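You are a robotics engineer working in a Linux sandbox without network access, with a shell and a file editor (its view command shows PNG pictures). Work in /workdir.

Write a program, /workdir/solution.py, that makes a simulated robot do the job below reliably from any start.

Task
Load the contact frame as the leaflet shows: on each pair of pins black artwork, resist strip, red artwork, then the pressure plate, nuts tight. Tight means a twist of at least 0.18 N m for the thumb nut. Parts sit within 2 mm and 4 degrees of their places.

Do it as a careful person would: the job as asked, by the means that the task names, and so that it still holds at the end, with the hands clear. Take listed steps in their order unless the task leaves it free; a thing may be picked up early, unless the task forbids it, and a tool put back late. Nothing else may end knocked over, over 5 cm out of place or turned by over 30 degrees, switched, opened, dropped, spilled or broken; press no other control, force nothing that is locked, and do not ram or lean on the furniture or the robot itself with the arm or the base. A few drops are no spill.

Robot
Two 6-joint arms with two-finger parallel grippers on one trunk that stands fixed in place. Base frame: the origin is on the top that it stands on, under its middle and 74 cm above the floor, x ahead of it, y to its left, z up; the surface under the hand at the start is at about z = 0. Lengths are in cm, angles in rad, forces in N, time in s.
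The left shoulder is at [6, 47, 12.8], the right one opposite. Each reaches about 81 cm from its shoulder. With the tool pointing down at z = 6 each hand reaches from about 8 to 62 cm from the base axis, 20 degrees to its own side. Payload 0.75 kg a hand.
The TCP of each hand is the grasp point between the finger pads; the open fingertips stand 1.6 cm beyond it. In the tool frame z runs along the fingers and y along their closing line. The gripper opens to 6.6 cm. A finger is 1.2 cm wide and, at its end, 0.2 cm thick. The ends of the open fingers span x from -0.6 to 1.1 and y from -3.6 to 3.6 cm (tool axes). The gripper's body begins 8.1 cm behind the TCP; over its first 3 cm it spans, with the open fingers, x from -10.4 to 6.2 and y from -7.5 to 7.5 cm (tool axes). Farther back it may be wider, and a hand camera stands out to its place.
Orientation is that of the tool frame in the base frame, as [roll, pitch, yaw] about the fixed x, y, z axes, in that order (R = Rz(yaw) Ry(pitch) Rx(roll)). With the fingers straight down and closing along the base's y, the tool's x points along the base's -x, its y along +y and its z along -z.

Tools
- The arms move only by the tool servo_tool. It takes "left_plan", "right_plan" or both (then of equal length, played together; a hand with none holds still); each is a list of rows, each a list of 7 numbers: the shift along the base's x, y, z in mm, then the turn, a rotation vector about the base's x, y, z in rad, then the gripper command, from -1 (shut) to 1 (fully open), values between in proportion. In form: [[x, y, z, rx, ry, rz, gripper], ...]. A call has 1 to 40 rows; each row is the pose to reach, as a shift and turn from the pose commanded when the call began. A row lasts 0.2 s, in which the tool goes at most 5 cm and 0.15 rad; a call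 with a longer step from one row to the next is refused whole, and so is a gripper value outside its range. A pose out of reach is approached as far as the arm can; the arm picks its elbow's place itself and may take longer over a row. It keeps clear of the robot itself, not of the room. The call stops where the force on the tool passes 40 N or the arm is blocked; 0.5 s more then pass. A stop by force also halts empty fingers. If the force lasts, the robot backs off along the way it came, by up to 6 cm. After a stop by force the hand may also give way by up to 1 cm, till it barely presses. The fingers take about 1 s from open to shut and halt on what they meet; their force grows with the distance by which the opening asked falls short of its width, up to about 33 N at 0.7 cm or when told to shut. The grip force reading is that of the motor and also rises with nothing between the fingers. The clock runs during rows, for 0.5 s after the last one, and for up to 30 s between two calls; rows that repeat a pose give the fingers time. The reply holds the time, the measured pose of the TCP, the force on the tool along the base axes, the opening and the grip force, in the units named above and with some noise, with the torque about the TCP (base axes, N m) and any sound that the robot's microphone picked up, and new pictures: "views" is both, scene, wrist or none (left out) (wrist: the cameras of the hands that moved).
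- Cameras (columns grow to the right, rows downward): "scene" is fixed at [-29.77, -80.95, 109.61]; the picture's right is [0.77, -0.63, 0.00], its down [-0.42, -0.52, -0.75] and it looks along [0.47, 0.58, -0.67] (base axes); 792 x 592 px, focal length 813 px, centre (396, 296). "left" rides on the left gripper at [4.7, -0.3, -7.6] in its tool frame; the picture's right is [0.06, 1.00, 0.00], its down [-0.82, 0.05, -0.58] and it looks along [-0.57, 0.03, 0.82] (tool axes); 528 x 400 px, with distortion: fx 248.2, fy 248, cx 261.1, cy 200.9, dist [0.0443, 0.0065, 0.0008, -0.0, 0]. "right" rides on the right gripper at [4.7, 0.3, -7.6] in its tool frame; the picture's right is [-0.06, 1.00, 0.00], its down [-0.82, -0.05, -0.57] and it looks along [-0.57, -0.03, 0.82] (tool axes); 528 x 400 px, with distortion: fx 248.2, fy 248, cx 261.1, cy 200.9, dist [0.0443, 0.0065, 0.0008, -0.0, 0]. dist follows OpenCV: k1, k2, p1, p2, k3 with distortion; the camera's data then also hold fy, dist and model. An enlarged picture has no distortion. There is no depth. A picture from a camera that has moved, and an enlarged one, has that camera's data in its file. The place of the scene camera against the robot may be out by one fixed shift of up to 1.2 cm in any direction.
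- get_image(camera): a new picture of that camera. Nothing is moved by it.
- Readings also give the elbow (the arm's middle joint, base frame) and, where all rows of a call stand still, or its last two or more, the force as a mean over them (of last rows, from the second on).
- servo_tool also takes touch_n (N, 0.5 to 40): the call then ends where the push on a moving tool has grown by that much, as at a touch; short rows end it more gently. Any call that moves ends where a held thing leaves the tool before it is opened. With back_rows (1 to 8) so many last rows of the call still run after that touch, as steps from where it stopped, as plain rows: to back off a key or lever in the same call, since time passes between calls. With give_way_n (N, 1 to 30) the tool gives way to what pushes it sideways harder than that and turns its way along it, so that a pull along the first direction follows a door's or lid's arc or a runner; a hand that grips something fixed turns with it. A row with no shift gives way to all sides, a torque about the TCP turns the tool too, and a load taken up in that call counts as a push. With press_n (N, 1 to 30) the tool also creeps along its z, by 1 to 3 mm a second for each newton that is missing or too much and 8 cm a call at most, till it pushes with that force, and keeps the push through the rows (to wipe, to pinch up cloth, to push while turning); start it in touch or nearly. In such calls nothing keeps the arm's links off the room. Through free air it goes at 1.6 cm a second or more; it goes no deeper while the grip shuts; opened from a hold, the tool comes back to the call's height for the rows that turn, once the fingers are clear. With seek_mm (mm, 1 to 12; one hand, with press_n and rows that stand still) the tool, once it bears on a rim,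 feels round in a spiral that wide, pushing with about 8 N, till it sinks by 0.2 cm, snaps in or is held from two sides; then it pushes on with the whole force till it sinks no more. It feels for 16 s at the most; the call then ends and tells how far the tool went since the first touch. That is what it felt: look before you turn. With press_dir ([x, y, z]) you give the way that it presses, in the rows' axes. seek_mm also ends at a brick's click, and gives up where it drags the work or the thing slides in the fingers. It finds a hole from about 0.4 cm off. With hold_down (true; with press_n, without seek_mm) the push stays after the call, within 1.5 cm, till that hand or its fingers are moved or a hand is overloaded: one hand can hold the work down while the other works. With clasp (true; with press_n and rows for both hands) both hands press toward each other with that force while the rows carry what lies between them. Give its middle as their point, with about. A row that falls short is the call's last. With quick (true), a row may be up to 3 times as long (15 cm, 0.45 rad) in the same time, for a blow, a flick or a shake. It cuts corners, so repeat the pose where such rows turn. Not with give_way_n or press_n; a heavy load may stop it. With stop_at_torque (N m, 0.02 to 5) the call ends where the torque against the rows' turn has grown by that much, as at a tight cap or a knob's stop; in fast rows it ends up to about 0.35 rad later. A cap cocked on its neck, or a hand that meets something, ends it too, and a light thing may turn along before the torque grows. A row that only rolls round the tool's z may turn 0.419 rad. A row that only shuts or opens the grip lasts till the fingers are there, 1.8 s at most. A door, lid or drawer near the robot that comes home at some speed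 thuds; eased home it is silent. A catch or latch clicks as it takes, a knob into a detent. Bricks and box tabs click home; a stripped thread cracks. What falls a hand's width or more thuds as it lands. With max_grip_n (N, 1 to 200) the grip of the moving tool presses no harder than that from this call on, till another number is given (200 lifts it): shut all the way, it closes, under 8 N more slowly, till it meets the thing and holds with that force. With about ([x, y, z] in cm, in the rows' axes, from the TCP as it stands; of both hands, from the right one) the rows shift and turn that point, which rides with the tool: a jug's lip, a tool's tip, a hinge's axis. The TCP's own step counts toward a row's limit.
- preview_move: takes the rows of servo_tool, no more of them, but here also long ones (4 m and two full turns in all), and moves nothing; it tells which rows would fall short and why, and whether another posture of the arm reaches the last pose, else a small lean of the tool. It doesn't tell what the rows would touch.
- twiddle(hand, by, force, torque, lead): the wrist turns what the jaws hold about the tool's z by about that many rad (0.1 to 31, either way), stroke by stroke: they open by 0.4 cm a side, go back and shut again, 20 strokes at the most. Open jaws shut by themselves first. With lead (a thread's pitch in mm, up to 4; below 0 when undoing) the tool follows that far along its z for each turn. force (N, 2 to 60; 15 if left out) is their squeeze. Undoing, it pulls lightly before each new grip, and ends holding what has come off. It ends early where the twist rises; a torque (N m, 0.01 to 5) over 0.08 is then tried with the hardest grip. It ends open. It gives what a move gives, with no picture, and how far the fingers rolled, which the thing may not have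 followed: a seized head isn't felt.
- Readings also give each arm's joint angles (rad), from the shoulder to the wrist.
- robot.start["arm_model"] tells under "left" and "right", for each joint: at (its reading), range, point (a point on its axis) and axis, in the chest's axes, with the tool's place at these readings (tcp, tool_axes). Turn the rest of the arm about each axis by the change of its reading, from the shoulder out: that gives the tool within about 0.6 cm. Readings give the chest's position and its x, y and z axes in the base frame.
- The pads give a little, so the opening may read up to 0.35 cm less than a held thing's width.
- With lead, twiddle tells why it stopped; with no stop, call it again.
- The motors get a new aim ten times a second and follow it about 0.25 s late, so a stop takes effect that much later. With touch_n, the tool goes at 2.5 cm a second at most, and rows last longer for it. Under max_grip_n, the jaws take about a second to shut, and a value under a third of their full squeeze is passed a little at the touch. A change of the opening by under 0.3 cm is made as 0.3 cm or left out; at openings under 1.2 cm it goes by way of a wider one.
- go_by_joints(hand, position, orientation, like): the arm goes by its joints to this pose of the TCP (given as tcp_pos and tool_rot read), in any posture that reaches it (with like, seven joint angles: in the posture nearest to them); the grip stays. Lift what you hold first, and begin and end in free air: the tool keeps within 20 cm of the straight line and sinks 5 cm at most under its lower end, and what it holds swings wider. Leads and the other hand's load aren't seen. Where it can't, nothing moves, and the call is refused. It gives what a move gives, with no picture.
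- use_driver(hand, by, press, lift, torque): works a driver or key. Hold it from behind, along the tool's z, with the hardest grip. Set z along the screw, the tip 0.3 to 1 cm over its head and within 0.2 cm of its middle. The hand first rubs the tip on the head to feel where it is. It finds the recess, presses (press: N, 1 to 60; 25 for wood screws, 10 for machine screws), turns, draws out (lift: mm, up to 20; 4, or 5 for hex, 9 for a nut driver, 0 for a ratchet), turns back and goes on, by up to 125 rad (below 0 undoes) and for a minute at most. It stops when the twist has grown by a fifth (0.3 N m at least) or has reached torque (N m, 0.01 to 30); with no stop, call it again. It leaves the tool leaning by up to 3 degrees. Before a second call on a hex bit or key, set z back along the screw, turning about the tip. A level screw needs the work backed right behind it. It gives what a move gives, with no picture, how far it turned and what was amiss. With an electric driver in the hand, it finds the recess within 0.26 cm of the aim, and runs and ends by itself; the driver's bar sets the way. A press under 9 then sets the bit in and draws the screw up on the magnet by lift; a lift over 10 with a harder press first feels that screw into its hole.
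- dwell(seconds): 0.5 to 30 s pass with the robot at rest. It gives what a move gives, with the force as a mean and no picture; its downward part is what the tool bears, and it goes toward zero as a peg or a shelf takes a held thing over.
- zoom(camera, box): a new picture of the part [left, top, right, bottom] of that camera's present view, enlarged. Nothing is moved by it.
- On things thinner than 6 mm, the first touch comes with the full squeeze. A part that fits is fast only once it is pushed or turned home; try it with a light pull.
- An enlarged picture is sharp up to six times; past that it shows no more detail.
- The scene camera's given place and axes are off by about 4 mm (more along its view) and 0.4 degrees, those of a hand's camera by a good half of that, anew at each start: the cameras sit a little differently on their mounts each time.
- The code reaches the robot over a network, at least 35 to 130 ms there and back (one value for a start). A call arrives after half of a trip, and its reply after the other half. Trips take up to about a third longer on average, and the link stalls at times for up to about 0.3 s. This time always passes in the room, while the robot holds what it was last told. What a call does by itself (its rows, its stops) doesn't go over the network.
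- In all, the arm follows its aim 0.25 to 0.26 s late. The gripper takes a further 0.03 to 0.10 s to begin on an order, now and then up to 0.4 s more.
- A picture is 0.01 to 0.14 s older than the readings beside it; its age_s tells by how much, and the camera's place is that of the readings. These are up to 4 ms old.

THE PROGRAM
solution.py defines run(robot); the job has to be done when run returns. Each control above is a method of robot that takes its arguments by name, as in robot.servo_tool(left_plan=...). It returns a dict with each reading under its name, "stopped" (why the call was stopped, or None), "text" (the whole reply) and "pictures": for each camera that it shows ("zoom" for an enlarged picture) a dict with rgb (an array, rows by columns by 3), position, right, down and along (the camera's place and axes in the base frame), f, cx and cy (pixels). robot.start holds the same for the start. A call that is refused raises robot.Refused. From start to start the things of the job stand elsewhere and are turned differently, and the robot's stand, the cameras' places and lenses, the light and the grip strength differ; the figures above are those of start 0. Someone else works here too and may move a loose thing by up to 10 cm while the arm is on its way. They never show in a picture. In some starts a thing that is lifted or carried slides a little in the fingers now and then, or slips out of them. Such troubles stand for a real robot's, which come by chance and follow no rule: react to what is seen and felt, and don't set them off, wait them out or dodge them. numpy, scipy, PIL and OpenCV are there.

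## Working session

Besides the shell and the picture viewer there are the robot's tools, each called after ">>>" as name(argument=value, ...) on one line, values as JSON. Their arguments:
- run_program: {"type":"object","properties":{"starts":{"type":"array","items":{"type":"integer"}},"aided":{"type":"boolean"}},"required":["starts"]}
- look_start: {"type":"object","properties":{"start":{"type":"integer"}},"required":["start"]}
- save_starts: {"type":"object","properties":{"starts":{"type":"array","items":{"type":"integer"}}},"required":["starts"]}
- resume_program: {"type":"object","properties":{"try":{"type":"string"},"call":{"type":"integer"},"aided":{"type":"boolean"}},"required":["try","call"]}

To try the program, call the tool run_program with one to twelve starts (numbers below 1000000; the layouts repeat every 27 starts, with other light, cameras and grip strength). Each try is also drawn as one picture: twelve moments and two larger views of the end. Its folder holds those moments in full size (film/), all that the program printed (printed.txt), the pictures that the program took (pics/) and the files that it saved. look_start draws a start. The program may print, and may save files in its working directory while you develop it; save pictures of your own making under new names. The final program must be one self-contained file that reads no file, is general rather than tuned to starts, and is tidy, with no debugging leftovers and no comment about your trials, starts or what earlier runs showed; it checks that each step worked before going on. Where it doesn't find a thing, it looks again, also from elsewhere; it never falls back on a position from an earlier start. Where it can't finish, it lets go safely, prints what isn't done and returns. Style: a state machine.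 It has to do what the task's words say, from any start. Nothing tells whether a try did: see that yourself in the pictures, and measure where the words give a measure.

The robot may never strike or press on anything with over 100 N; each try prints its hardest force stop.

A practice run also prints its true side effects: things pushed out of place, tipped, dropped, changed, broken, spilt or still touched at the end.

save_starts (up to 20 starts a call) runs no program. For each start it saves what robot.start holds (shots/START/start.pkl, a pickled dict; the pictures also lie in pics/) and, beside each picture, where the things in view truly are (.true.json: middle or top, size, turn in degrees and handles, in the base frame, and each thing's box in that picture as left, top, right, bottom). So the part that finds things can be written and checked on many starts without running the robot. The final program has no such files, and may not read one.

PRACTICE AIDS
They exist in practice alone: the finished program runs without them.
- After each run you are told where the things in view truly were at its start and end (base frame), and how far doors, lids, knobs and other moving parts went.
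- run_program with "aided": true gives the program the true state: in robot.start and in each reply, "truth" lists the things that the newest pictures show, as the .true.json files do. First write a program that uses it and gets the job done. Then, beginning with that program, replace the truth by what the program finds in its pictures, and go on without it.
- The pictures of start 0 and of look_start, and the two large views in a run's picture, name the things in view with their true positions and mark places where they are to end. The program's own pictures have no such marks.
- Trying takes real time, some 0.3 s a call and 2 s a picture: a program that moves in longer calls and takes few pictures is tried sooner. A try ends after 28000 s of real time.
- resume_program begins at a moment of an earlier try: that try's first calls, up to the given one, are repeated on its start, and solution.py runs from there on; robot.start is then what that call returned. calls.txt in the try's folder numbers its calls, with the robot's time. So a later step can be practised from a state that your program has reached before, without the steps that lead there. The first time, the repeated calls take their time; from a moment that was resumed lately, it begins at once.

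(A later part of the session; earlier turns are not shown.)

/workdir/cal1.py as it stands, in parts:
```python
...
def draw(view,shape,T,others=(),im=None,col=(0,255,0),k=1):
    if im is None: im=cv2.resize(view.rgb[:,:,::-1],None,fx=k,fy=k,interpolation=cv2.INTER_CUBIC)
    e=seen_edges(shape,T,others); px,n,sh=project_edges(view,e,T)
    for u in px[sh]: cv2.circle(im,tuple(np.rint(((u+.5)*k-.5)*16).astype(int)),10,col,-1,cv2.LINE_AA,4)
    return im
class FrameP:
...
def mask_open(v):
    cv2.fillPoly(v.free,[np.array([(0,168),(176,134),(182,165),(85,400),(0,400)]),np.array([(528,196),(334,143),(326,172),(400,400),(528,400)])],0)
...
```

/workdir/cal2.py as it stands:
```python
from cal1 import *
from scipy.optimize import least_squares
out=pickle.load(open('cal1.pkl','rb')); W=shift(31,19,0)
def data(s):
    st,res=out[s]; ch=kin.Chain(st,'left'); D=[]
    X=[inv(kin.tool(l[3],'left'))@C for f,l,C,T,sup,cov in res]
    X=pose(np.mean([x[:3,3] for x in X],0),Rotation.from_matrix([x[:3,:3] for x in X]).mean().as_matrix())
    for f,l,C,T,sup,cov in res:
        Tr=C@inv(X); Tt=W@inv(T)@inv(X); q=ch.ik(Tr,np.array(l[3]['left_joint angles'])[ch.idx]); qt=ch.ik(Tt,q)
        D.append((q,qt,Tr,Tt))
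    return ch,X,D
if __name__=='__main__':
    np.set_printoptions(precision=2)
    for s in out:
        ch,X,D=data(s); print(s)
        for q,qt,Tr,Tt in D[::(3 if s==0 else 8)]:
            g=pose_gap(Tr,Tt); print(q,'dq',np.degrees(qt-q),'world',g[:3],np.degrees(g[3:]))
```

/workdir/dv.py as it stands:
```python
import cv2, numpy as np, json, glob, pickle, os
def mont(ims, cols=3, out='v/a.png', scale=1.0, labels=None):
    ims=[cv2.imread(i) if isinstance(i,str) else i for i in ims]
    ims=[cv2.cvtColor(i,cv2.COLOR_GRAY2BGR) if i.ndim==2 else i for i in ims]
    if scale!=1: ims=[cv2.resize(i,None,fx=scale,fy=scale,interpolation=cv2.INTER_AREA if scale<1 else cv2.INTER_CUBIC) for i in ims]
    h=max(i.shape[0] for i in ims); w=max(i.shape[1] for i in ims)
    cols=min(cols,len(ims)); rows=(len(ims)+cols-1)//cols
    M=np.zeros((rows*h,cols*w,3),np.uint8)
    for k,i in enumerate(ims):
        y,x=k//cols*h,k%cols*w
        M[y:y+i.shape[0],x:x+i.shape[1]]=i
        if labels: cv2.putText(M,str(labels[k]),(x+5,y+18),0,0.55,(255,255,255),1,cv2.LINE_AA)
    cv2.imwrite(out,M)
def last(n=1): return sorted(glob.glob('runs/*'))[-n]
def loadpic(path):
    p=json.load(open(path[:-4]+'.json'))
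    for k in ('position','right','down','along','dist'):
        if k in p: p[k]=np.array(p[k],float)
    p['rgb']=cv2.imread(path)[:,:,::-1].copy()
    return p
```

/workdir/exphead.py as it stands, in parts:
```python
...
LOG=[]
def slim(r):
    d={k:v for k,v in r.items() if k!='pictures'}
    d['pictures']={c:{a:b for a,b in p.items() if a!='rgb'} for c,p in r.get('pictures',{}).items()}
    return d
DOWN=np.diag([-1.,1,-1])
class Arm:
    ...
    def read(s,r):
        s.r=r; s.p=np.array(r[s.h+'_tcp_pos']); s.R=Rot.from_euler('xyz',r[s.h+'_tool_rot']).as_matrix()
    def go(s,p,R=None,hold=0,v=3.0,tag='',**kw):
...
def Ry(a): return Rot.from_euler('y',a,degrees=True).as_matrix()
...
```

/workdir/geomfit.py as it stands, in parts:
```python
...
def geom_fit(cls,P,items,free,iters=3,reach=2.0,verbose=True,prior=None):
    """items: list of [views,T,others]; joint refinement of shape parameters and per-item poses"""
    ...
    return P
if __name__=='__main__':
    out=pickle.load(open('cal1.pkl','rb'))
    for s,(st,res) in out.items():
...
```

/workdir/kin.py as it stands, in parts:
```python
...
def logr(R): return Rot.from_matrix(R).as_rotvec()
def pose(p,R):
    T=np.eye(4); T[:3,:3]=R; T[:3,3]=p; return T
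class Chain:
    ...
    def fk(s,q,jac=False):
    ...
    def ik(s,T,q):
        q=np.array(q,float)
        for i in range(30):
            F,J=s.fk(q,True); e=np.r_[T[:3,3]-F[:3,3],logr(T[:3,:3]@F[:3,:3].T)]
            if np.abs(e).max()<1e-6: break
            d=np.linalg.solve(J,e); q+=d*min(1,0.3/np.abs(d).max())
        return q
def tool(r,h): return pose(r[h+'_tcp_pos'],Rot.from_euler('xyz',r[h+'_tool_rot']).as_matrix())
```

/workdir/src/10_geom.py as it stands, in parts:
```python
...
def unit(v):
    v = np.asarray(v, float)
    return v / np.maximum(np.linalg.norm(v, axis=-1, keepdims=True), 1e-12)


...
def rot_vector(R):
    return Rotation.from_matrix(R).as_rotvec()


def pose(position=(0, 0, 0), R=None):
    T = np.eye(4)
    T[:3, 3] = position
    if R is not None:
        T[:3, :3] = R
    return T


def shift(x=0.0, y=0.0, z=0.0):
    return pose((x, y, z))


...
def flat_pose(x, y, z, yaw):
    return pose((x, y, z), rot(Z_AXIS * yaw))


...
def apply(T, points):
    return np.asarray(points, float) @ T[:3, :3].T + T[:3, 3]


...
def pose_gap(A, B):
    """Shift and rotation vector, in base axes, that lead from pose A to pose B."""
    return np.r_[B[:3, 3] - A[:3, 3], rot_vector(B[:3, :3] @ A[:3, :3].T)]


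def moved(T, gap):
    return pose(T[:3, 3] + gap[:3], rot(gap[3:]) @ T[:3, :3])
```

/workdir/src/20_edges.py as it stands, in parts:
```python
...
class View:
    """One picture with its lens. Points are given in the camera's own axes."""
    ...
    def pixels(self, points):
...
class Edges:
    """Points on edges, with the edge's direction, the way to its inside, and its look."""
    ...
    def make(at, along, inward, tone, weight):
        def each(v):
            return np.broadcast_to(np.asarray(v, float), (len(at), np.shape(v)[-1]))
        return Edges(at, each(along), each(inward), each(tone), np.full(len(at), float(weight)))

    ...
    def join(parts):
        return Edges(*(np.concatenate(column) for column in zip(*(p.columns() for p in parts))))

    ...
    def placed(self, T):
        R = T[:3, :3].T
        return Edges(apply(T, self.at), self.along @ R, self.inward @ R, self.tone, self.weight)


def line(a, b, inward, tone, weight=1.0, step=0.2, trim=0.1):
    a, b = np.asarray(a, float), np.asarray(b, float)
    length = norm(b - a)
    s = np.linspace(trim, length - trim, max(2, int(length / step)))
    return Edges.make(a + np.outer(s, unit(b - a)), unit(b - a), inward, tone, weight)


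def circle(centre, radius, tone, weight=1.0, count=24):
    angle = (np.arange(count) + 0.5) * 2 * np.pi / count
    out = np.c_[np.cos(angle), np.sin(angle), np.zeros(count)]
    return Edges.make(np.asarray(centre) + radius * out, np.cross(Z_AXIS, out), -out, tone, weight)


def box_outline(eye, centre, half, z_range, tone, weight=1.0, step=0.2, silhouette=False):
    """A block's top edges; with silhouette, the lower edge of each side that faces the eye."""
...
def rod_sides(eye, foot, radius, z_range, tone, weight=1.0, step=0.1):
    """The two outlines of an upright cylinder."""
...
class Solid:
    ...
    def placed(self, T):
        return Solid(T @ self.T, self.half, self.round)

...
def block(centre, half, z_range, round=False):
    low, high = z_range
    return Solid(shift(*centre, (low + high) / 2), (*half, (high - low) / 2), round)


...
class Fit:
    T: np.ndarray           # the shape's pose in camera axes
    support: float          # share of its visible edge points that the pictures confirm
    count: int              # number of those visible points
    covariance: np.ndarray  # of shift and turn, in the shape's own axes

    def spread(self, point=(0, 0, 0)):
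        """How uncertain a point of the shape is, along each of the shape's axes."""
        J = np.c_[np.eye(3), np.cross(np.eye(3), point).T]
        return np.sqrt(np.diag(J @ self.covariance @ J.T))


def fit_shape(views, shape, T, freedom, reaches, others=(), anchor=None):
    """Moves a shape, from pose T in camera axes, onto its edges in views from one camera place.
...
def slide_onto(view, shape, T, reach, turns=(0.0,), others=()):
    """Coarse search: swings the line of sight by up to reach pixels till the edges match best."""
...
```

```bash
cd /workdir; cat exphead.py kin.py - > solution.py <<'EOF'
def run(robot):
    L=Arm(robot,'left'); ch=Chain(robot.start,'left'); rng=np.random.default_rng(2)
    L.go([30,25,22],DOWN); L.go([31,19,13],Ry(15)@DOWN)
    c0=ch.ik(pose(L.cp,L.cR),np.array(L.r['left_joint angles'])[ch.idx]); c=c0.copy(); D=[]
    d=np.array([3.5,15,9,6,4.5,4.5])*1e-3
    for k in range(150):
        mode=k//50
        tgt=c0+rng.uniform(-1,1,6)*(d+0.012)
        n=(1,3,3)[mode]; cs=[c+(tgt-c)*(i+1)/n for i in range(n)]
        if mode==2: cs+= [tgt,tgt]
        T0=ch.fk(c); rows=[]
        for ci in cs:
            T=ch.fk(ci); rows.append(list((T[:3,3]-T0[:3,3])*10)+list(logr(T[:3,:3]@T0[:3,:3].T))+[1])
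        r=robot.servo_tool(left_plan=rows); c=tgt
        q=ch.ik(tool(r,'left'),c); q2=q
        if k%3==0:
            r2=robot.dwell(seconds=0.5); q2=ch.ik(tool(r2,'left'),c)
        D.append((mode,c,q,q2,r['left_wrist_force'],r['left_wrist_torque']))
    pickle.dump((slim(robot.start),D),open('log.pkl','wb'))
EOF
```

```text
(no output)
```

>>> run_program(starts=[1])

```text
start 1: the program ran to its end; ended at 240 s after 202 calls; force stops 0; side effects: none; picture: runs/008_start1/film.png
truly, at the start (base frame, cm): register pin middle [23.0, 50.1, 2.1], turned 76.0 degrees; register pin middle [22.0, 46.2, 2.1], turned 76.0 degrees; register pin middle [21.1, 42.3, 2.1], turned 76.0 degrees; register pin middle [20.1, 38.4, 2.1], turned 76.0 degrees; bottom artwork middle [32.6, 41.4, 1.6], turned 0.0 degrees; resist strip middle [48.6, 41.5, 1.5], turned 0.0 degrees; top artwork middle [40.6, 41.4, 1.6], turned 0.0 degrees; bottom artwork middle [38.1, -4.8, 1.6], turned -8.0 degrees; resist strip middle [30.2, -3.6, 1.5], turned -8.0 degrees; top artwork middle [46.0, -6.0, 1.6], turned -8.0 degrees; pressure plate middle [46.1, 19.2, 1.7], turned -90.0 degrees; thumb nut middle [34.1, -15.4, 0.8], turned -124.0 degrees; thumb nut middle [16.7, -3.8, 0.8], turned 78.0 degrees; leaflet middle [59.9, -51.0, 13.3], turned -90.0 degrees; spacer sleeve middle [42.5, -33.0, 1.6], turned 90.0 degrees; spacer sleeve middle [36.5, -33.0, 1.6], turned 90.0 degrees
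truly, at the end (base frame, cm): register pin middle [23.0, 50.1, 2.1], turned 76.0 degrees; register pin middle [22.0, 46.2, 2.1], turned 76.0 degrees; register pin middle [21.1, 42.3, 2.1], turned 76.0 degrees; register pin middle [20.1, 38.4, 2.1], turned 76.0 degrees; bottom artwork middle [32.6, 41.4, 1.6], turned 0.0 degrees; resist strip middle [48.6, 41.5, 1.5], turned 0.0 degrees; top artwork middle [40.6, 41.4, 1.6], turned 0.0 degrees; bottom artwork middle [38.1, -4.8, 1.6], turned -8.0 degrees; resist strip middle [30.2, -3.6, 1.5], turned -8.0 degrees; top artwork middle [46.0, -6.0, 1.6], turned -8.0 degrees; pressure plate middle [46.1, 19.2, 1.7], turned -90.0 degrees; thumb nut middle [34.1, -15.4, 0.8], turned -124.0 degrees; thumb nut middle [16.7, -3.8, 0.8], turned 78.0 degrees; contact frame base middle [31.0, 19.0, 2.7], turned -90.0 degrees; leaflet middle [59.9, -51.0, 13.3], turned -90.0 degrees; spacer sleeve middle [42.5, -33.0, 1.6], turned 90.0 degrees
```

```bash
cd /workdir; cat > cal5.py <<'EOF'
from cal1 import *
np.set_printoptions(precision=1)
st,D=pickle.load(open(last()+'/log.pkl','rb'))
M=np.array([d[0] for d in D]);C,Q,Q2=[np.array([d[k] for d in D])*1000 for k in (1,2,3)]
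dq=Q[1:]-Q2[:-1]; E=(C-Q)[1:]; M=M[1:]; pre=C[1:]-Q2[:-1]
print('creep',(Q2-Q)[::3].std(0))
tiles=[]
for j in range(6):
    for m in range(3):
        s=''
        for sg in (1,-1):
            k=(dq[:,j]*sg>2)&(M==m); s+='  %+d: n%d %.1f +- %.1f'%(sg,k.sum(),E[k,j].mean(),E[k,j].std())
        print(j,m,s)
    im=np.full((300,400,3),255,np.uint8); mid=np.median(E[:,j])
    for x in range(-50,51,10): cv2.line(im,(200+x*4,0),(200+x*4,300),(220,220,220)); cv2.line(im,(0,150+x*4),(400,150+x*4),(220,220,220))
    for a,b,m in zip(pre[:,j]-mid,dq[:,j],M): cv2.circle(im,(int(200+a*4),int(150-b*4)),2,[(255,0,0),(0,160,0),(0,0,255)][m],-1)
    tiles.append(im)
mont(tiles,3)
EOF
python3 cal5.py
```

```text
creep [0.7 0.8 1.4 1.1 1.5 0.8]
0 0   +1: n14 -0.4 +- 1.7  -1: n14 -7.5 +- 2.1
0 1   +1: n21 0.9 +- 1.8  -1: n16 -5.0 +- 1.6
0 2   +1: n18 0.7 +- 1.7  -1: n19 -4.7 +- 1.4
1 0   +1: n10 11.5 +- 10.5  -1: n9 -22.2 +- 6.3
1 1   +1: n5 13.6 +- 1.3  -1: n9 -16.5 +- 9.1
1 2   +1: n9 14.9 +- 1.3  -1: n9 -19.4 +- 4.8
2 0   +1: n14 -5.5 +- 4.3  -1: n16 -15.8 +- 2.3
2 1   +1: n19 -6.7 +- 2.9  -1: n15 -17.2 +- 2.7
2 2   +1: n20 -6.8 +- 2.9  -1: n17 -18.4 +- 2.7
3 0   +1: n17 8.9 +- 2.1  -1: n21 1.8 +- 2.2
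3 1   +1: n21 7.2 +- 1.8  -1: n18 1.2 +- 1.6
3 2   +1: n20 6.3 +- 1.9  -1: n19 3.3 +- 2.3
4 0   +1: n19 9.4 +- 3.6  -1: n13 1.1 +- 3.4
4 1   +1: n21 8.4 +- 3.2  -1: n19 1.2 +- 3.1
4 2   +1: n21 8.2 +- 3.3  -1: n18 2.9 +- 2.9
5 0   +1: n22 -3.6 +- 3.2  -1: n19 -7.5 +- 3.0
5 1   +1: n21 -2.7 +- 2.6  -1: n25 -7.1 +- 3.2
5 2   +1: n21 -1.8 +- 2.0  -1: n20 -6.3 +- 2.6
```

View /workdir/v/a.png

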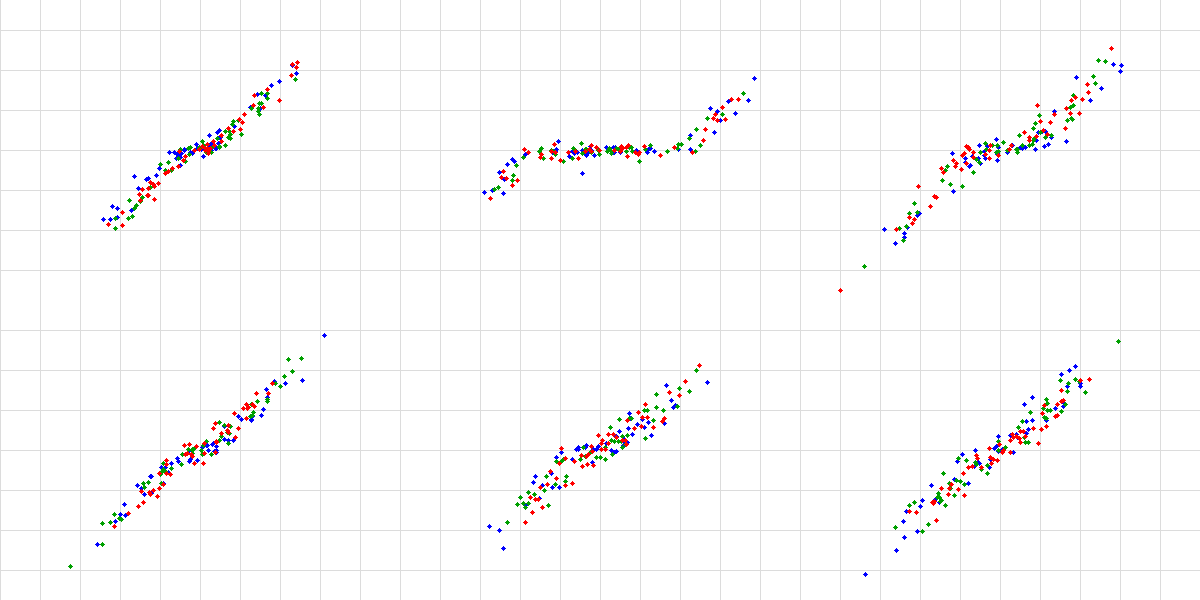

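```bash
cd /workdir; cat >> cal5.py <<'EOF'
tiles=[]
for j in range(6):
    im=np.full((300,600,3),255,np.uint8); mid=np.median(E[:,j])
    for x in range(-30,31,5): cv2.line(im,(0,150+x*6),(600,150+x*6),(220,220,220))
    for t in range(len(E)):
        col=(0,0,255) if dq[t,j]>2 else (255,0,0) if dq[t,j]<-2 else (200,200,200)
        cv2.circle(im,(t*4,int(150-(E[t,j]-mid)*6)),2,col,-1)
    tiles.append(im)
mont(tiles,2)
EOF
python3 cal5.py >/dev/null
```

```text
(no output)
```

View /workdir/v/a.png

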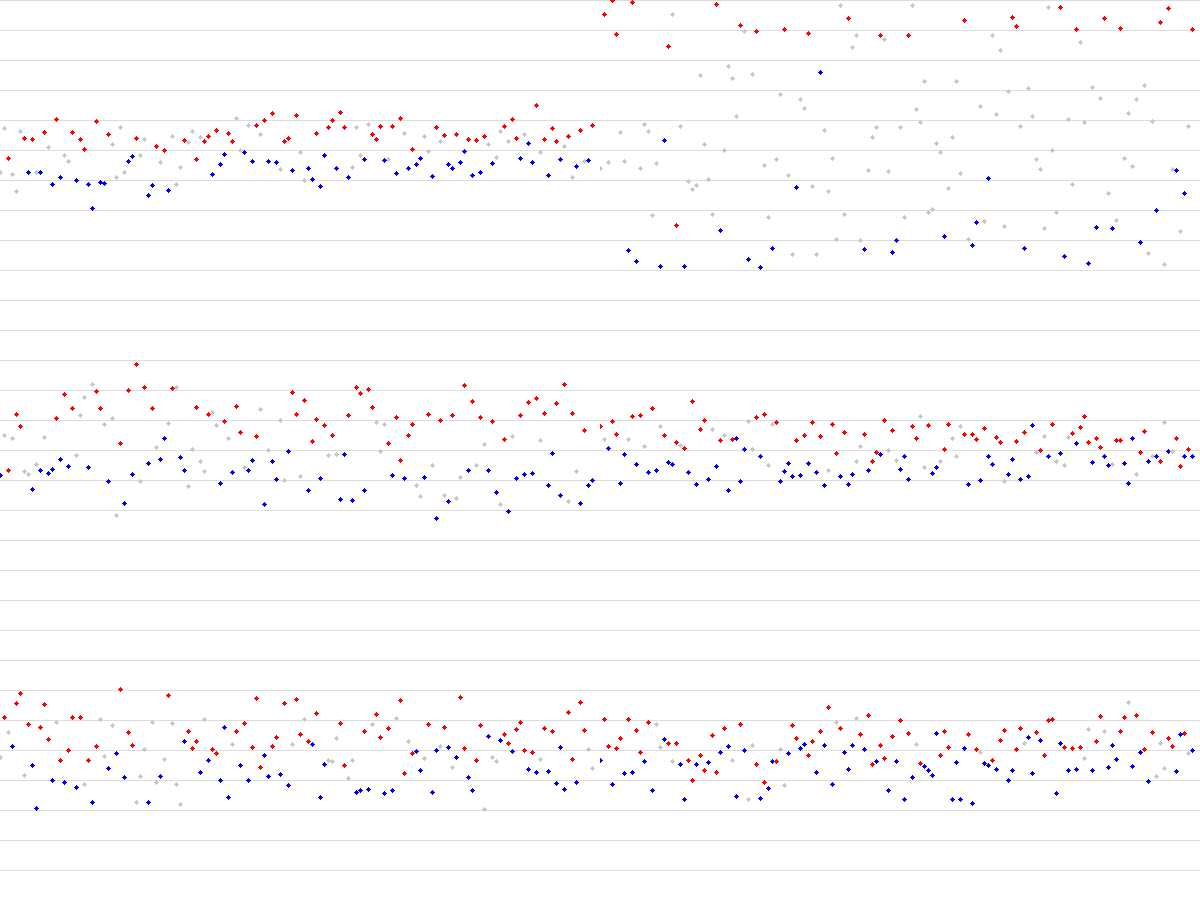

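```bash
cd /workdir; cat > cal6.py <<'EOF'
from cal1 import *
np.set_printoptions(precision=2)
st,D=pickle.load(open('runs/008_start1/log.pkl','rb')); ch=kin.Chain(st,'left')
M=np.array([d[0] for d in D]);C,Q,Q2=[np.array([d[k] for d in D])*1000 for k in (1,2,3)]
dq=Q[1:]-Q2[:-1]; E=(C-Q)[1:]; M=M[1:]; dc=np.diff(C,axis=0)
R=np.full(E.shape,np.nan)
for j in range(6):
    for sg in (1,-1):
        k=dq[:,j]*sg>3; R[k,j]=E[k,j]-np.median(E[k,j])
print('res std',np.nanstd(R,0))
print(np.array([[np.corrcoef(*(lambda k:(R[k,i],R[k,j]))(~np.isnan(R[:,i]+R[:,j])))[0,1] for j in range(6)] for i in range(6)]))
for j in range(6):
    k=np.abs(dq[:,j])>3; A=np.c_[np.ones(len(E)),np.sign(dq[:,j]),dc,(C[1:]-C.mean(0))][k]; x=np.linalg.lstsq(A,E[k,j],rcond=None)[0]
    print(j,x,(E[k,j]-A@x).std())
T,J=ch.fk(Q.mean(0)/1000,True); print(J)
cr=(Q2-Q)[::3]; print('creep cart',(cr@J.T/1000).std(0)*[10,10,10,1000,1000,1000]); print(np.corrcoef(cr.T))
print(cr[:12])
EOF
python3 cal6.py
```

```text
res std [1.95 3.41 2.85 2.18 3.35 2.84]
[[ 1.    0.47 -0.11 -0.53  0.21  0.56]
 [ 0.47  1.    0.01  0.03  0.09  0.3 ]
 [-0.11  0.01  1.   -0.15 -0.51 -0.09]
 [-0.53  0.03 -0.15  1.   -0.21 -0.42]
 [ 0.21  0.09 -0.51 -0.21  1.    0.05]
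 [ 0.56  0.3  -0.09 -0.42  0.05  1.  ]]
0 [-2.53  1.96  0.07 -0.   -0.01 -0.02  0.05 -0.01 -0.01  0.01  0.04 -0.02 -0.04  0.02] 1.7012262752898573
1 [-4.34 14.86 -0.02  0.11  0.06  0.14  0.03 -0.01  0.03  0.07  0.03 -0.09 -0.11  0.01] 2.2280889122588268
2 [-11.83   4.4   -0.01  -0.01   0.07   0.     0.01   0.03   0.    -0.03  -0.01  -0.05  -0.07  -0.04] 2.5728859932227377
3 [ 4.63  1.03  0.01 -0.01  0.01  0.12 -0.02 -0.   -0.04  0.03 -0.01  0.01 -0.01  0.02] 1.8749623152553656
4 [ 5.62 -0.04 -0.03  0.01  0.05 -0.04  0.21 -0.02  0.05  0.03 -0.04  0.09  0.09 -0.02] 2.3017737731160843
5 [-4.68 -0.15 -0.   -0.01  0.02 -0.01  0.02  0.17 -0.01  0.01 -0.03 -0.02  0.04  0.  ] 2.460499384980144
[[-27.81  -0.18 -20.61 -12.63 -14.52  -0.  ]
 [-24.81   0.17  19.22 -15.02  13.1    0.01]
 [ -0.   -37.11 -24.64   3.26   4.12   0.  ]
 [  0.     0.68   0.68  -0.7    0.63   0.26]
 [  0.     0.73   0.73   0.65   0.76  -0.01]
 [ -1.     0.    -0.     0.3   -0.16   0.96]]
creep cart [0.31 0.27 0.31 1.38 0.99 1.17]
[[ 1.   -0.17 -0.14 -0.48  0.45  0.28]
 [-0.17  1.   -0.59 -0.01  0.34 -0.46]
 [-0.14 -0.59  1.    0.27 -0.61  0.26]
 [-0.48 -0.01  0.27  1.   -0.57 -0.09]
 [ 0.45  0.34 -0.61 -0.57  1.   -0.01]
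 [ 0.28 -0.46  0.26 -0.09 -0.01  1.  ]]
[[-0.69  0.04 -0.05 -0.14  0.12 -0.66]
 [ 0.2   0.48 -1.37 -0.38  1.18 -1.55]
 [ 0.17 -0.09  0.69 -0.04  0.79  0.04]
 [ 0.41  3.22 -2.16  0.75  0.91 -2.79]
 [ 0.5  -0.59  1.19  0.12 -0.68  0.37]
 [ 1.7  -0.93  3.09 -1.17 -1.09  1.43]
 [-0.02 -0.15 -0.47 -1.34 -0.88  0.23]
 [ 1.23 -0.19  0.69  0.11  2.13  1.02]
 [-2.04  0.19  5.29  4.   -6.23 -0.45]
 [ 0.   -0.1  -0.21 -0.    0.3   0.06]
 [-1.69  1.58 -1.57 -0.32  0.26 -1.61]
 [ 0.11  0.94  0.1  -5.48  3.69 -0.5 ]]
```

```bash
cd /workdir; cat > cal7.py <<'EOF'
from geomfit import *
class Base:
    def __init__(s,**kw): s.p={**s.D,**kw}; s.__dict__.update(s.p); s.solids=[]; s.setup()
    def setup(s): pass
class StripP(Base):
    D=dict(hx=6.75,hy=2.5,xh=5.6,rh=.5,z=0.3,tone=0)
    def edges(s,eye):
        t=[DARK,RED,BRIGHT][int(s.tone)]
        return Edges.join([box_outline(eye,(0,0),(s.hx,s.hy),(0,s.z),t,step=0.2013)]+[circle((x*s.xh,0,s.z),s.rh,-np.array(t)) for x in (-1,1)])
class PlateP(Base):
    D=dict(hx=4.2,hy=11.8,z=0.8,wx=3.4,w0=2.0,w1=8.0,kx=2.5,ky=.7,kz=3.35,yh=10,rh=.35,zg=0.0)
    def setup(s): s.solids=[block((0,0),(2.5,.7),(.8,3.3))]
    def edges(s,eye):
        E=[box_outline(eye,(0,0),(s.hx,s.hy),(0,s.z),DARK,silhouette=True,step=0.2013)]
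        for y in(-1,1): E.append(box_outline(eye,(0,y*(s.w0+s.w1)/2),(s.wx,(s.w1-s.w0)/2),(s.z,s.zg),-np.array(DARK),silhouette=True,step=0.2213))
        return Edges.join(E)
class HolderP(Base):
    D=dict(hx=7.8,hy=1.4,z=1.4,r=.4,rt=.3,zt=3.8,ch=.1,dx=4.0)
    def setup(s): s.solids=[rod((x*s.dx,0),s.r,(1.4,s.zt-s.ch)) for x in(-1.5,-.5,.5,1.5)]
    def edges(s,eye):
        E=[box_outline(eye,(0,0),(s.hx,s.hy),(0,s.z),DARK,silhouette=True,step=0.2013)]
        for x in(-1.5,-.5,.5,1.5):
            E+=[circle((x*s.dx,0,s.zt),s.rt,BRIGHT),circle((x*s.dx,0,s.zt-s.ch),s.r,BRIGHT),rod_sides(eye,(x*s.dx,0),s.r,(1.5,3.63),BRIGHT)]
        return Edges.join(E)
class NutP(Base):
    D=dict(r=1.26,rh=.35,z=1.6)
    def edges(s,eye): return Edges.join([circle((0,0,s.z),s.r,BRIGHT,count=48),circle((0,0,s.z),s.rh,DARK)])
if __name__=='__main__':
    out=pickle.load(open('cal1.pkl','rb')); W=shift(31,19,0); st,res=out[0]
    V=[]
    for f,l,C,T,sup,cov in res:
        v=View(loadpic(f)); mask_open(v); V.append((v,T@inv(W)))
    fr=[s.placed(W) for s in FrameP().solids]
    Z={k:View(loadpic(f'runs/007_start0/pics/{k}_zoom.png')) for k in '004 009 014 018 023 028 032 037 042'.split()}
    N={k:View(loadpic(f'runs/007_start0/pics/{int(k)-1:03d}_left.png')) for k in Z}
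    for v in N.values(): mask_open(v)
    ims=[]
    for name,cls,P,Tw,free,zk in (('B',StripP,dict(tone=0),flat_pose(32.4,40.2,1.4,98*DEG),'hx hy rh','023'),('T',StripP,dict(tone=1),flat_pose(40.3,41.4,1.4,98*DEG),'hx hy rh','028'),
          ('S',StripP,dict(tone=2,z=.2),flat_pose(48.2,42.5,1.4,98*DEG),'hx hy rh','032'),('S2',StripP,dict(tone=2,z=.2),flat_pose(30.7,-3.3,1.4,68*DEG),'hx hy rh',None),
          ('P',PlateP,{},flat_pose(47.8,19.4,0,3*DEG),'hx z wx w0 w1 zg','037'),('H',HolderP,{},flat_pose(18.35,37.65,0,84*DEG),'hx hy z r rt ch','014'),('N',NutP,{},flat_pose(17.9,14.1,0,0),'rh','018'),('F',FrameP,{},W,'rh','004'),('F',FrameP,{},W,'rs','009')):
        S=cls(**P); items=[]; zs=[]
        if name!='F':
          for v,CW in V:
            r=fit_shape([v],S,CW@Tw,[.2,.2,.2,.01,.01,.03],[.3,.15,.1],[s.placed(CW) for s in fr])
            if r.support>.7 and r.count>0.8*len(S.edges(inv(r.T)[:3,3]).at): items.append([[v],r.T,()]); zs.append((inv(CW)@r.T)[:3,3])
          print(name,len(items),np.mean(zs,0),np.std(zs,0)); 
          if name[0]!='N' and len(items)>1: P=geom_fit(cls,P,items,[k for k in free.split() if k not in('rt','ch')],4,prior=[.1,.1,.1,.005,.005,.02])
        if zk:
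            S=cls(**P); T=slide_onto(N[zk],S,inv(N[zk].read_pose)@Tw,32,np.radians([-5,-3,0,3,5]))
            r=fit_shape([N[zk]],S,T,[1,1,1,.05,.05,.1],[.6,.3,.15]); r=fit_shape([N[zk],Z[zk]],S,r.T,[1,1,1,.05,.05,.1],[.2,.1,.05])
            it=[[[N[zk],Z[zk]],r.T,()]]; print('  zoom',name,r.support,end=' '); P=geom_fit(cls,P,it,free.split(),4)
            ims.append(draw(Z[zk],cls(**P),it[0][1]))
    mont(ims,4,scale=0.9)
EOF
python3 cal7.py
```

```text
Traceback (most recent call last):
  File "/workdir/cal7.py", line 35, in <module>
    N={k:View(loadpic(f'runs/007_start0/pics/{int(k)-1:03d}_left.png')) for k in Z}
              ~~~~~~~^^^^^^^^^^^^^^^^^^^^^^^^^^^^^^^^^^^^^^^^^^^^^^^^^
  File "/workdir/dv.py", line 16, in loadpic
    p=json.load(open(path[:-4]+'.json'))
                ~~~~^^^^^^^^^^^^^^^^^^^
FileNotFoundError: [Errno 2] No such file or directory: 'runs/007_start0/pics/013_left.json'
```

View /workdir/v/a.png

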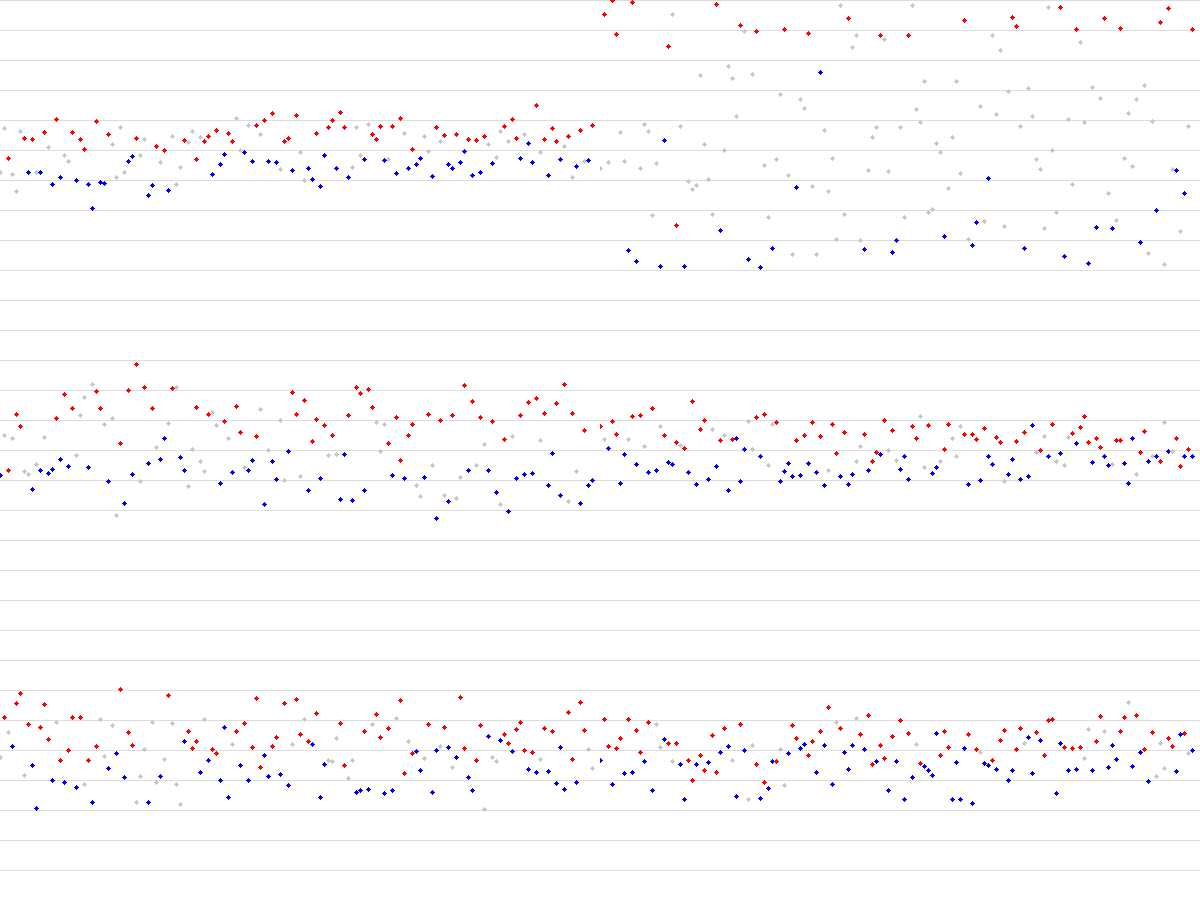

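```bash
cd /workdir; python3 - <<'EOF'
s=open('cal7.py').read()
s=s.replace("""loadpic(f'runs/007_start0/pics/{int(k)-1:03d}_left.png')""","""loadpic([f for f in sorted(glob.glob('runs/007_start0/pics/*_left.png')) if os.path.basename(f)[:3]<k][-1])""")
open('cal7.py','w').write(s)
EOF
rm v/a.png; python3 cal7.py
```

```text
B 6 [32.391 40.798  0.731] [0.059 0.081 0.174]
rms 0.133 {'hx': (6.689, 0.009), 'hy': (2.43, 0.003), 'rh': (0.51, 0.004)}
  zoom B 0.8725783993266913 rms 0.22 {'hx': (6.708, 0.08), 'hy': (2.429, 0.177), 'rh': (0.541, 0.039)}
T 6 [40.388 41.615  1.01 ] [0.056 0.099 0.114]
rms 0.167 {'hx': (6.714, 0.008), 'hy': (2.456, 0.005), 'rh': (0.457, 0.005)}
  zoom T 0.7501831772495905 rms 0.188 {'hx': (6.657, 0.077), 'hy': (2.445, 0.178), 'rh': (0.487, 0.036)}
S 3 [48.05  42.346  1.316] [0.013 0.006 0.053]
rms 0.122 {'hx': (6.817, 0.014), 'hy': (2.55, 0.008), 'rh': (0.367, 0.007)}
  zoom S 0.8277995339341313 rms 0.258 {'hx': (6.801, 0.089), 'hy': (2.572, 0.188), 'rh': (0.445, 0.032)}
S2 8 [30.671 -3.19   1.318] [0.033 0.037 0.028]
rms 0.096 {'hx': (6.778, 0.006), 'hy': (2.511, 0.003), 'rh': (0.362, 0.003)}
P 7 [47.801 19.374 -0.225] [0.03  0.013 0.047]
rms 0.117 {'hx': (4.171, 0.007), 'z': (0.765, 0.013), 'wx': (3.507, 0.008), 'w0': (1.991, 0.002), 'w1': (8.08, 0.005), 'zg': (0.031, 0.006)}
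  zoom P 0.9229308539088318 rms 0.205 {'hx': (4.172, 0.012), 'z': (-0.302, 0.438), 'wx': (3.486, 0.018), 'w0': (1.993, 0.01), 'w1': (7.966, 0.045), 'zg': (-1.035, 0.398)}
H 0 nan nan
  zoom H 0.8614297672080856 rms 0.2 {'hx': (7.778, 0.01), 'hy': (1.389, 0.004), 'z': (1.429, 0.022), 'r': (0.403, 0.001), 'rt': (0.272, 0.002), 'ch': (0.145, 0.007)}
N 18 [17.912 14.122 -0.172] [0.028 0.018 0.031]
  zoom N 0.9654672586259525 rms 0.248 {'rh': (0.338, 0.002)}
  zoom F 0.9714115812757831 rms 0.248 {'rh': (0.416, 0.002)}
  zoom F 0.9593237725213821 rms 0.248 {'rs': (0.3, 0.002)}
numpy/_core/fromnumeric.py:3860: RuntimeWarning: Mean of empty slice.
  return _methods._mean(a, axis=axis, dtype=dtype,
numpy/_core/_methods.py:144: RuntimeWarning: invalid value encountered in scalar divide
  ret = ret.dtype.type(ret / rcount)
numpy/_core/_methods.py:222: RuntimeWarning: Degrees of freedom <= 0 for slice
  ret = _var(a, axis=axis, dtype=dtype, out=out, ddof=ddof,
numpy/_core/_methods.py:180: RuntimeWarning: invalid value encountered in divide
  arrmean = um.true_divide(arrmean, div, out=arrmean,
numpy/_core/_methods.py:214: RuntimeWarning: invalid value encountered in scalar divide
  ret = ret.dtype.type(ret / rcount)
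```

View /workdir/v/a.png

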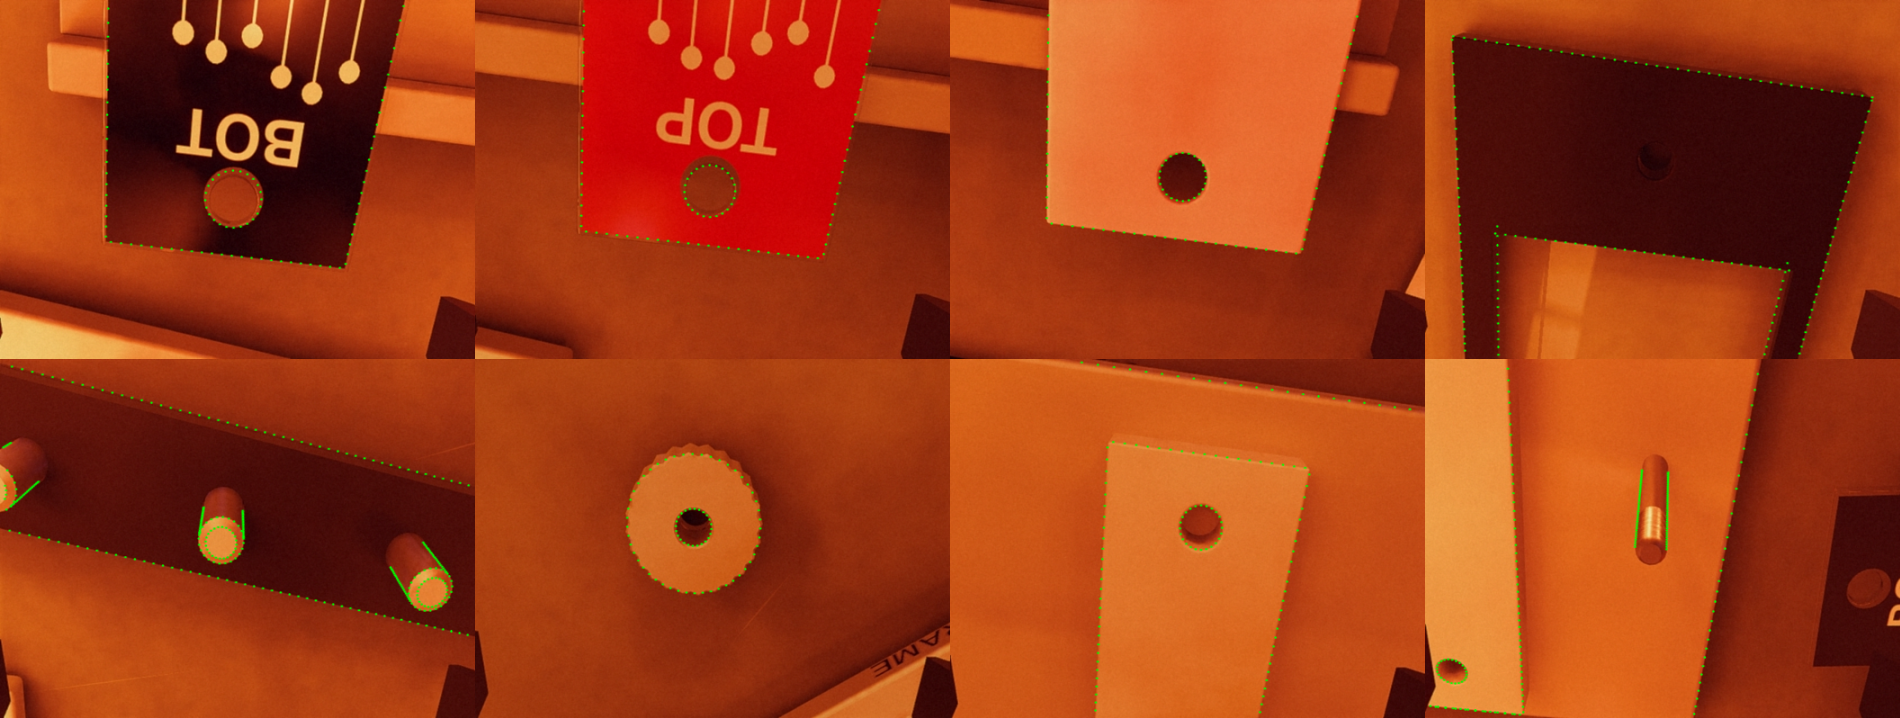

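```bash
cd /workdir; cat > cal8.py <<'EOF'
from cal7 import *
from scipy.optimize import least_squares
out=pickle.load(open('cal1.pkl','rb')); W=shift(31,19,0.2)
for s,(st,res) in out.items():
    th=json.load(open(f'shots/{s}/pics/000_scene.true.json'))['things']
    V=[]
    for f,l,C,T,sup,cov in res:
        v=View(loadpic(f)); mask_open(v); V.append((v,T@inv(W)))
    fr=[x.placed(W) for x in FrameP().solids]; o=''
    for t in th:
        n=t['name']; c=t['centre']; y=t['yaw']*DEG
        if 'artwork' in n and 'rest' not in n: S=StripP(tone=int(n[0]=='t'),hx=6.7,hy=2.45,rh=.55,z=0); Tw=flat_pose(*c[:2],1.6,y+np.pi/2)
        elif n=='resist strip': S=StripP(tone=2,rh=.45,z=0); Tw=flat_pose(*c[:2],1.6,y+np.pi/2)
        elif n=='pressure plate': S=PlateP(wx=3.5); Tw=flat_pose(*c[:2],0,y+np.pi/2)
        elif n=='thumb nut': S=NutP(z=0,rh=.33); Tw=flat_pose(*c[:2],1.6,0)
        else: continue
        rays=[]
        for v,CW in V:
            r=fit_shape([v],S,CW@Tw,[.2,.2,.3,.01,.01,.03],[.3,.15,.1],[x.placed(CW) for x in fr])
            if r.support>.6 and r.count>0.7*len(S.edges(inv(r.T)[:3,3]).at): rays.append((inv(CW)[:3,3],(inv(CW)@r.T)[:3,3]))
        if len(rays)>3:
            A=[np.eye(3)-np.outer(unit(b-a),unit(b-a)) for a,b in rays]; p=np.linalg.solve(sum(A),sum(m@a for m,(a,b) in zip(A,rays)))
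            o+=' | %s n%d tri %.2f size %.2f'%(n[:3],len(rays),p[2],np.median([b[2] for a,b in rays]))
    print(s,o)
# fingers
class FingerP(Base):
    D=dict(w=6.6,x1=.82,x0=-.06,zt=1.7,t=.15,sx=0.,sy=0.35,sb=-.2,dz=0)
    def edges(s,eye):
        E=[]
        for k in(-1,1):
            y=k*s.w/2; a=np.array([s.x1,y+k*s.t,s.zt]); b=np.array([s.x0,y,s.zt+s.dz]); c=np.array([s.x1,y,s.zt+s.dz])
            E.append(line(a+np.array([s.sx,k*s.sy,-1])*.1,a+np.array([s.sx,k*s.sy,-1])*2.0,(-1,0,0),DARK,step=.0701))
            if s.w>1: E.append(line(b,c,(0,k,0),DARK,step=.0701))
            if s.w>1: E.append(line(b+np.array([s.sb,0,-1])*.2,b+np.array([s.sb,0,-1])*5,(0,k,0),DARK,step=.15))
        return Edges.join(E)
f=sorted(glob.glob('runs/007_start0/pics/*_left.png'))[-6:]; st,LOG=pickle.load(open('runs/007_start0/log.pkl','rb'))
p=LOG[-1][3]; pic=p['pictures']['left']; X=inv(kin.tool(p,'left'))@pose(pic['position'],np.c_[pic['right'],pic['down'],pic['along']]); print(X[:3,3])
v=View(loadpic(f[0]))
obs={'tiptop':[(6.6,172,141,338,151),(5.0,192,143,317,150),(3.3,214,145,297,150),(1.59,235,147,278,149)],
 'tipbot':[(6.6,175,162,334,172),(5.0,194,164,315,171),(3.3,215,165,295,170)],
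 'bumpin':[(3.3,103,190,410,208),(1.59,160,193,352,205),(0,222,196,291,201)],
 'bumpout':[(1.59,45,183,467,203),(0,98,186,413,200)],
 'bumpside':[(0,30,262,463,283)],'notch':[(6.6,40,194,470,216),(5.0,93,196,416,213)]}
for k,o in obs.items():
    def r(x): return np.concatenate([(v.pixels(apply(inv(X),[[x[0],x[3]-w/2-x[1],x[2]],[x[0],x[3]+w/2+x[1],x[2]]])).ravel()-u) for w,*u in o]+[[x[3]*3,x[1]*.1]])
    q=least_squares(r,[0,0,0,0]); print(k,q.x,np.abs(q.fun).max())
EOF
python3 cal8.py
```

```text
0  | bot n7 tri 1.73 size 1.42 | res n4 tri 1.56 size 1.65 | top n7 tri 1.66 size 1.52 | bot n7 tri 1.69 size 1.56 | res n8 tri 1.54 size 1.70 | top n5 tri 1.65 size 1.66 | pre n7 tri -0.08 size -0.02 | thu n9 tri 1.52 size 1.56 | thu n19 tri 1.57 size 1.53
1  | bot n4 tri 1.61 size 1.46 | res n4 tri 1.41 size 1.57 | top n4 tri 1.56 size 1.64 | bot n9 tri 1.70 size 1.47 | res n10 tri 1.52 size 1.57 | top n6 tri 1.63 size 1.65 | pre n9 tri -0.00 size -0.02 | thu n8 tri 1.47 size 1.53 | thu n12 tri 1.52 size 1.52
9  | bot n4 tri 1.73 size 1.45 | top n4 tri 1.71 size 1.66 | bot n5 tri 1.57 size 1.59 | res n8 tri 1.51 size 1.67 | pre n8 tri -0.06 size -0.03 | thu n17 tri 1.56 size 1.56 | thu n14 tri 1.53 size 1.57
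10  | bot n5 tri 1.72 size 1.40 | res n4 tri 1.51 size 1.64 | top n4 tri 1.55 size 1.65 | bot n8 tri 1.69 size 1.44 | res n9 tri 1.51 size 1.67 | top n4 tri 1.62 size 1.64 | pre n8 tri -0.06 size -0.04 | thu n13 tri 1.54 size 1.52 | thu n9 tri 1.50 size 1.50
[ 4.724 -0.184 -7.591]
tiptop [ 0.662  0.067  1.991 -0.129] 1.2261308171775624
tipbot [-0.145  0.036  1.758 -0.112] 1.0618732776407285
bumpin [ 2.718  0.516 -4.692 -0.099] 4.026694123027539
bumpout [ 2.526  2.494 -4.255 -0.048] 1.7865789229518327
bumpside [ 2.178  2.659 -5.507 -0.117] 2.612623628942231
notch [ 2.351  0.082 -4.327 -0.05 ] 1.9159515996121286
```

```bash
cd /workdir; cat > cal9.py <<'EOF'
from cal7 import *
from cal2 import data
from scipy.optimize import least_squares
out=pickle.load(open('cal1.pkl','rb')); W=shift(31,19,0.2)
class FingerP(Base):
    D=dict(w=6.6,x1=.7,x0=-.14,zt=1.8,t=.12,sx=0.1,sy=0.35,sb=-.2,si=0.02,g=0.0)
    def edges(s,eye):
        E=[]
        for k in(-1,1):
            y=k*(s.w/2+s.g); a=np.array([s.x1,y+k*s.t,s.zt]); b=np.array([s.x0,y,s.zt]); c=np.array([s.x1,y,s.zt])
            d=np.array([s.sx,k*s.sy,-1]); e=np.array([s.sb,k*s.si,-1])
            f=lambda p,q,n,inw: Edges.make(p+np.outer(np.linspace(.1,.9,n),q-p),unit(q-p),inw,DARK,1)
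            E+=[f(a,a+d*2.5,20,(-1,0,0)),f(b,c,8,(0,k,0)),f(b,b+e*4,20,(0,k,0))]
        return Edges.join(E)
items=[];Xs=[]
for s,(st,res) in out.items():
    ch,X,D=data(s)
    def model(p,q): return moved(ch.fk(q+np.r_[p[:6]])@pose(p[6:9]*10,rot([p[9],p[10],0])),p[11:17]*[10,10,10,1,1,1])
    r=least_squares(lambda p:np.r_[np.array([pose_gap(model(p,q),shift(z=.2)@Tt)*[1,1,1,15,15,15] for q,qt,Tr,Tt in D]).ravel(),p*.5],np.zeros(17)); p=r.x
    Xc=pose(p[6:9]*10,rot([p[9],p[10],0]))@X; print(s,'given',X[:3,3],'calibrated',Xc[:3,3],np.degrees(p[9:11]),'off',np.degrees(p[:6]).round(1),'base',p[11:14]*10,np.degrees(p[14:]).round(2))
    vs=[View(loadpic(f)) for f,*_ in res[::3]]; T=inv(Xc)
    r=fit_shape(vs,FingerP(),T,[.3,.3,.3,.002,.002,.002],[.3,.2,.1]); items.append([vs,r.T,()]); Xs.append(Xc)
P=geom_fit(FingerP,{},items,'x0 t sx sy sb si'.split(),8,reach=4,prior=[1,1,1,1e-5,1e-5,1e-5])
for it,Xc in zip(items,Xs): print((Xc@it[1])[:3,3],np.degrees(rot_vector((Xc@it[1])[:3,:3])))
f=sorted(glob.glob('runs/007_start0/pics/*_left.png'))[-6:]
mont([draw(View(loadpic(x)),FingerP(**{**P,'w':w}),items[0][1],k=3)[360:800,400:1150] for x,w in zip(f[:4],(6.6,5,3.3,1.59))],2)
EOF
python3 cal9.py
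```

```text
0 given [ 4.732 -0.262 -7.58 ] calibrated [ 4.74  -0.07  -7.733] [-0.172  0.069] off [ 0.1 -0.5  0.5 -0.6 -0.2  3.9] base [ 0.182 -0.165 -0.013] [ 0.13  0.14 -0.05]
1 given [ 4.721 -0.249 -7.589] calibrated [ 4.527 -0.05  -7.545] [-0.04   0.121] off [-1.1 -0.4 -0.   3.6 -1.3  1.2] base [-0.517  0.251 -0.065] [-0.03  0.2   0.02]
9 given [ 4.703 -0.313 -7.589] calibrated [ 4.511 -0.085 -7.479] [0.213 0.02 ] off [-0.7 -0.5  0.2  1.5  2.4  1.5] base [ 0.888  0.096 -0.042] [-0.05  0.37 -0.27]
10 given [ 4.701 -0.255 -7.591] calibrated [ 4.563 -0.257 -7.62 ] [0.228 0.067] off [-1.  -0.2  0.2  2.9  1.4  1.6] base [0.47  0.186 0.057] [ 0.06  0.13 -0.08]
rms 0.129 {'x0': (-0.058, 0.028), 't': (0.521, 0.06), 'sx': (0.184, 0.017), 'sy': (0.133, 0.037), 'sb': (-0.294, 0.013), 'si': (0.068, 0.007)}
[-0.117  0.009 -0.182] [0.039 0.451 0.132]
[-0.117  0.028 -0.168] [0.023 0.548 0.144]
[-0.131 -0.028 -0.149] [0.089 0.494 0.174]
[-0.139  0.009 -0.197] [-0.216  0.485  0.059]
```

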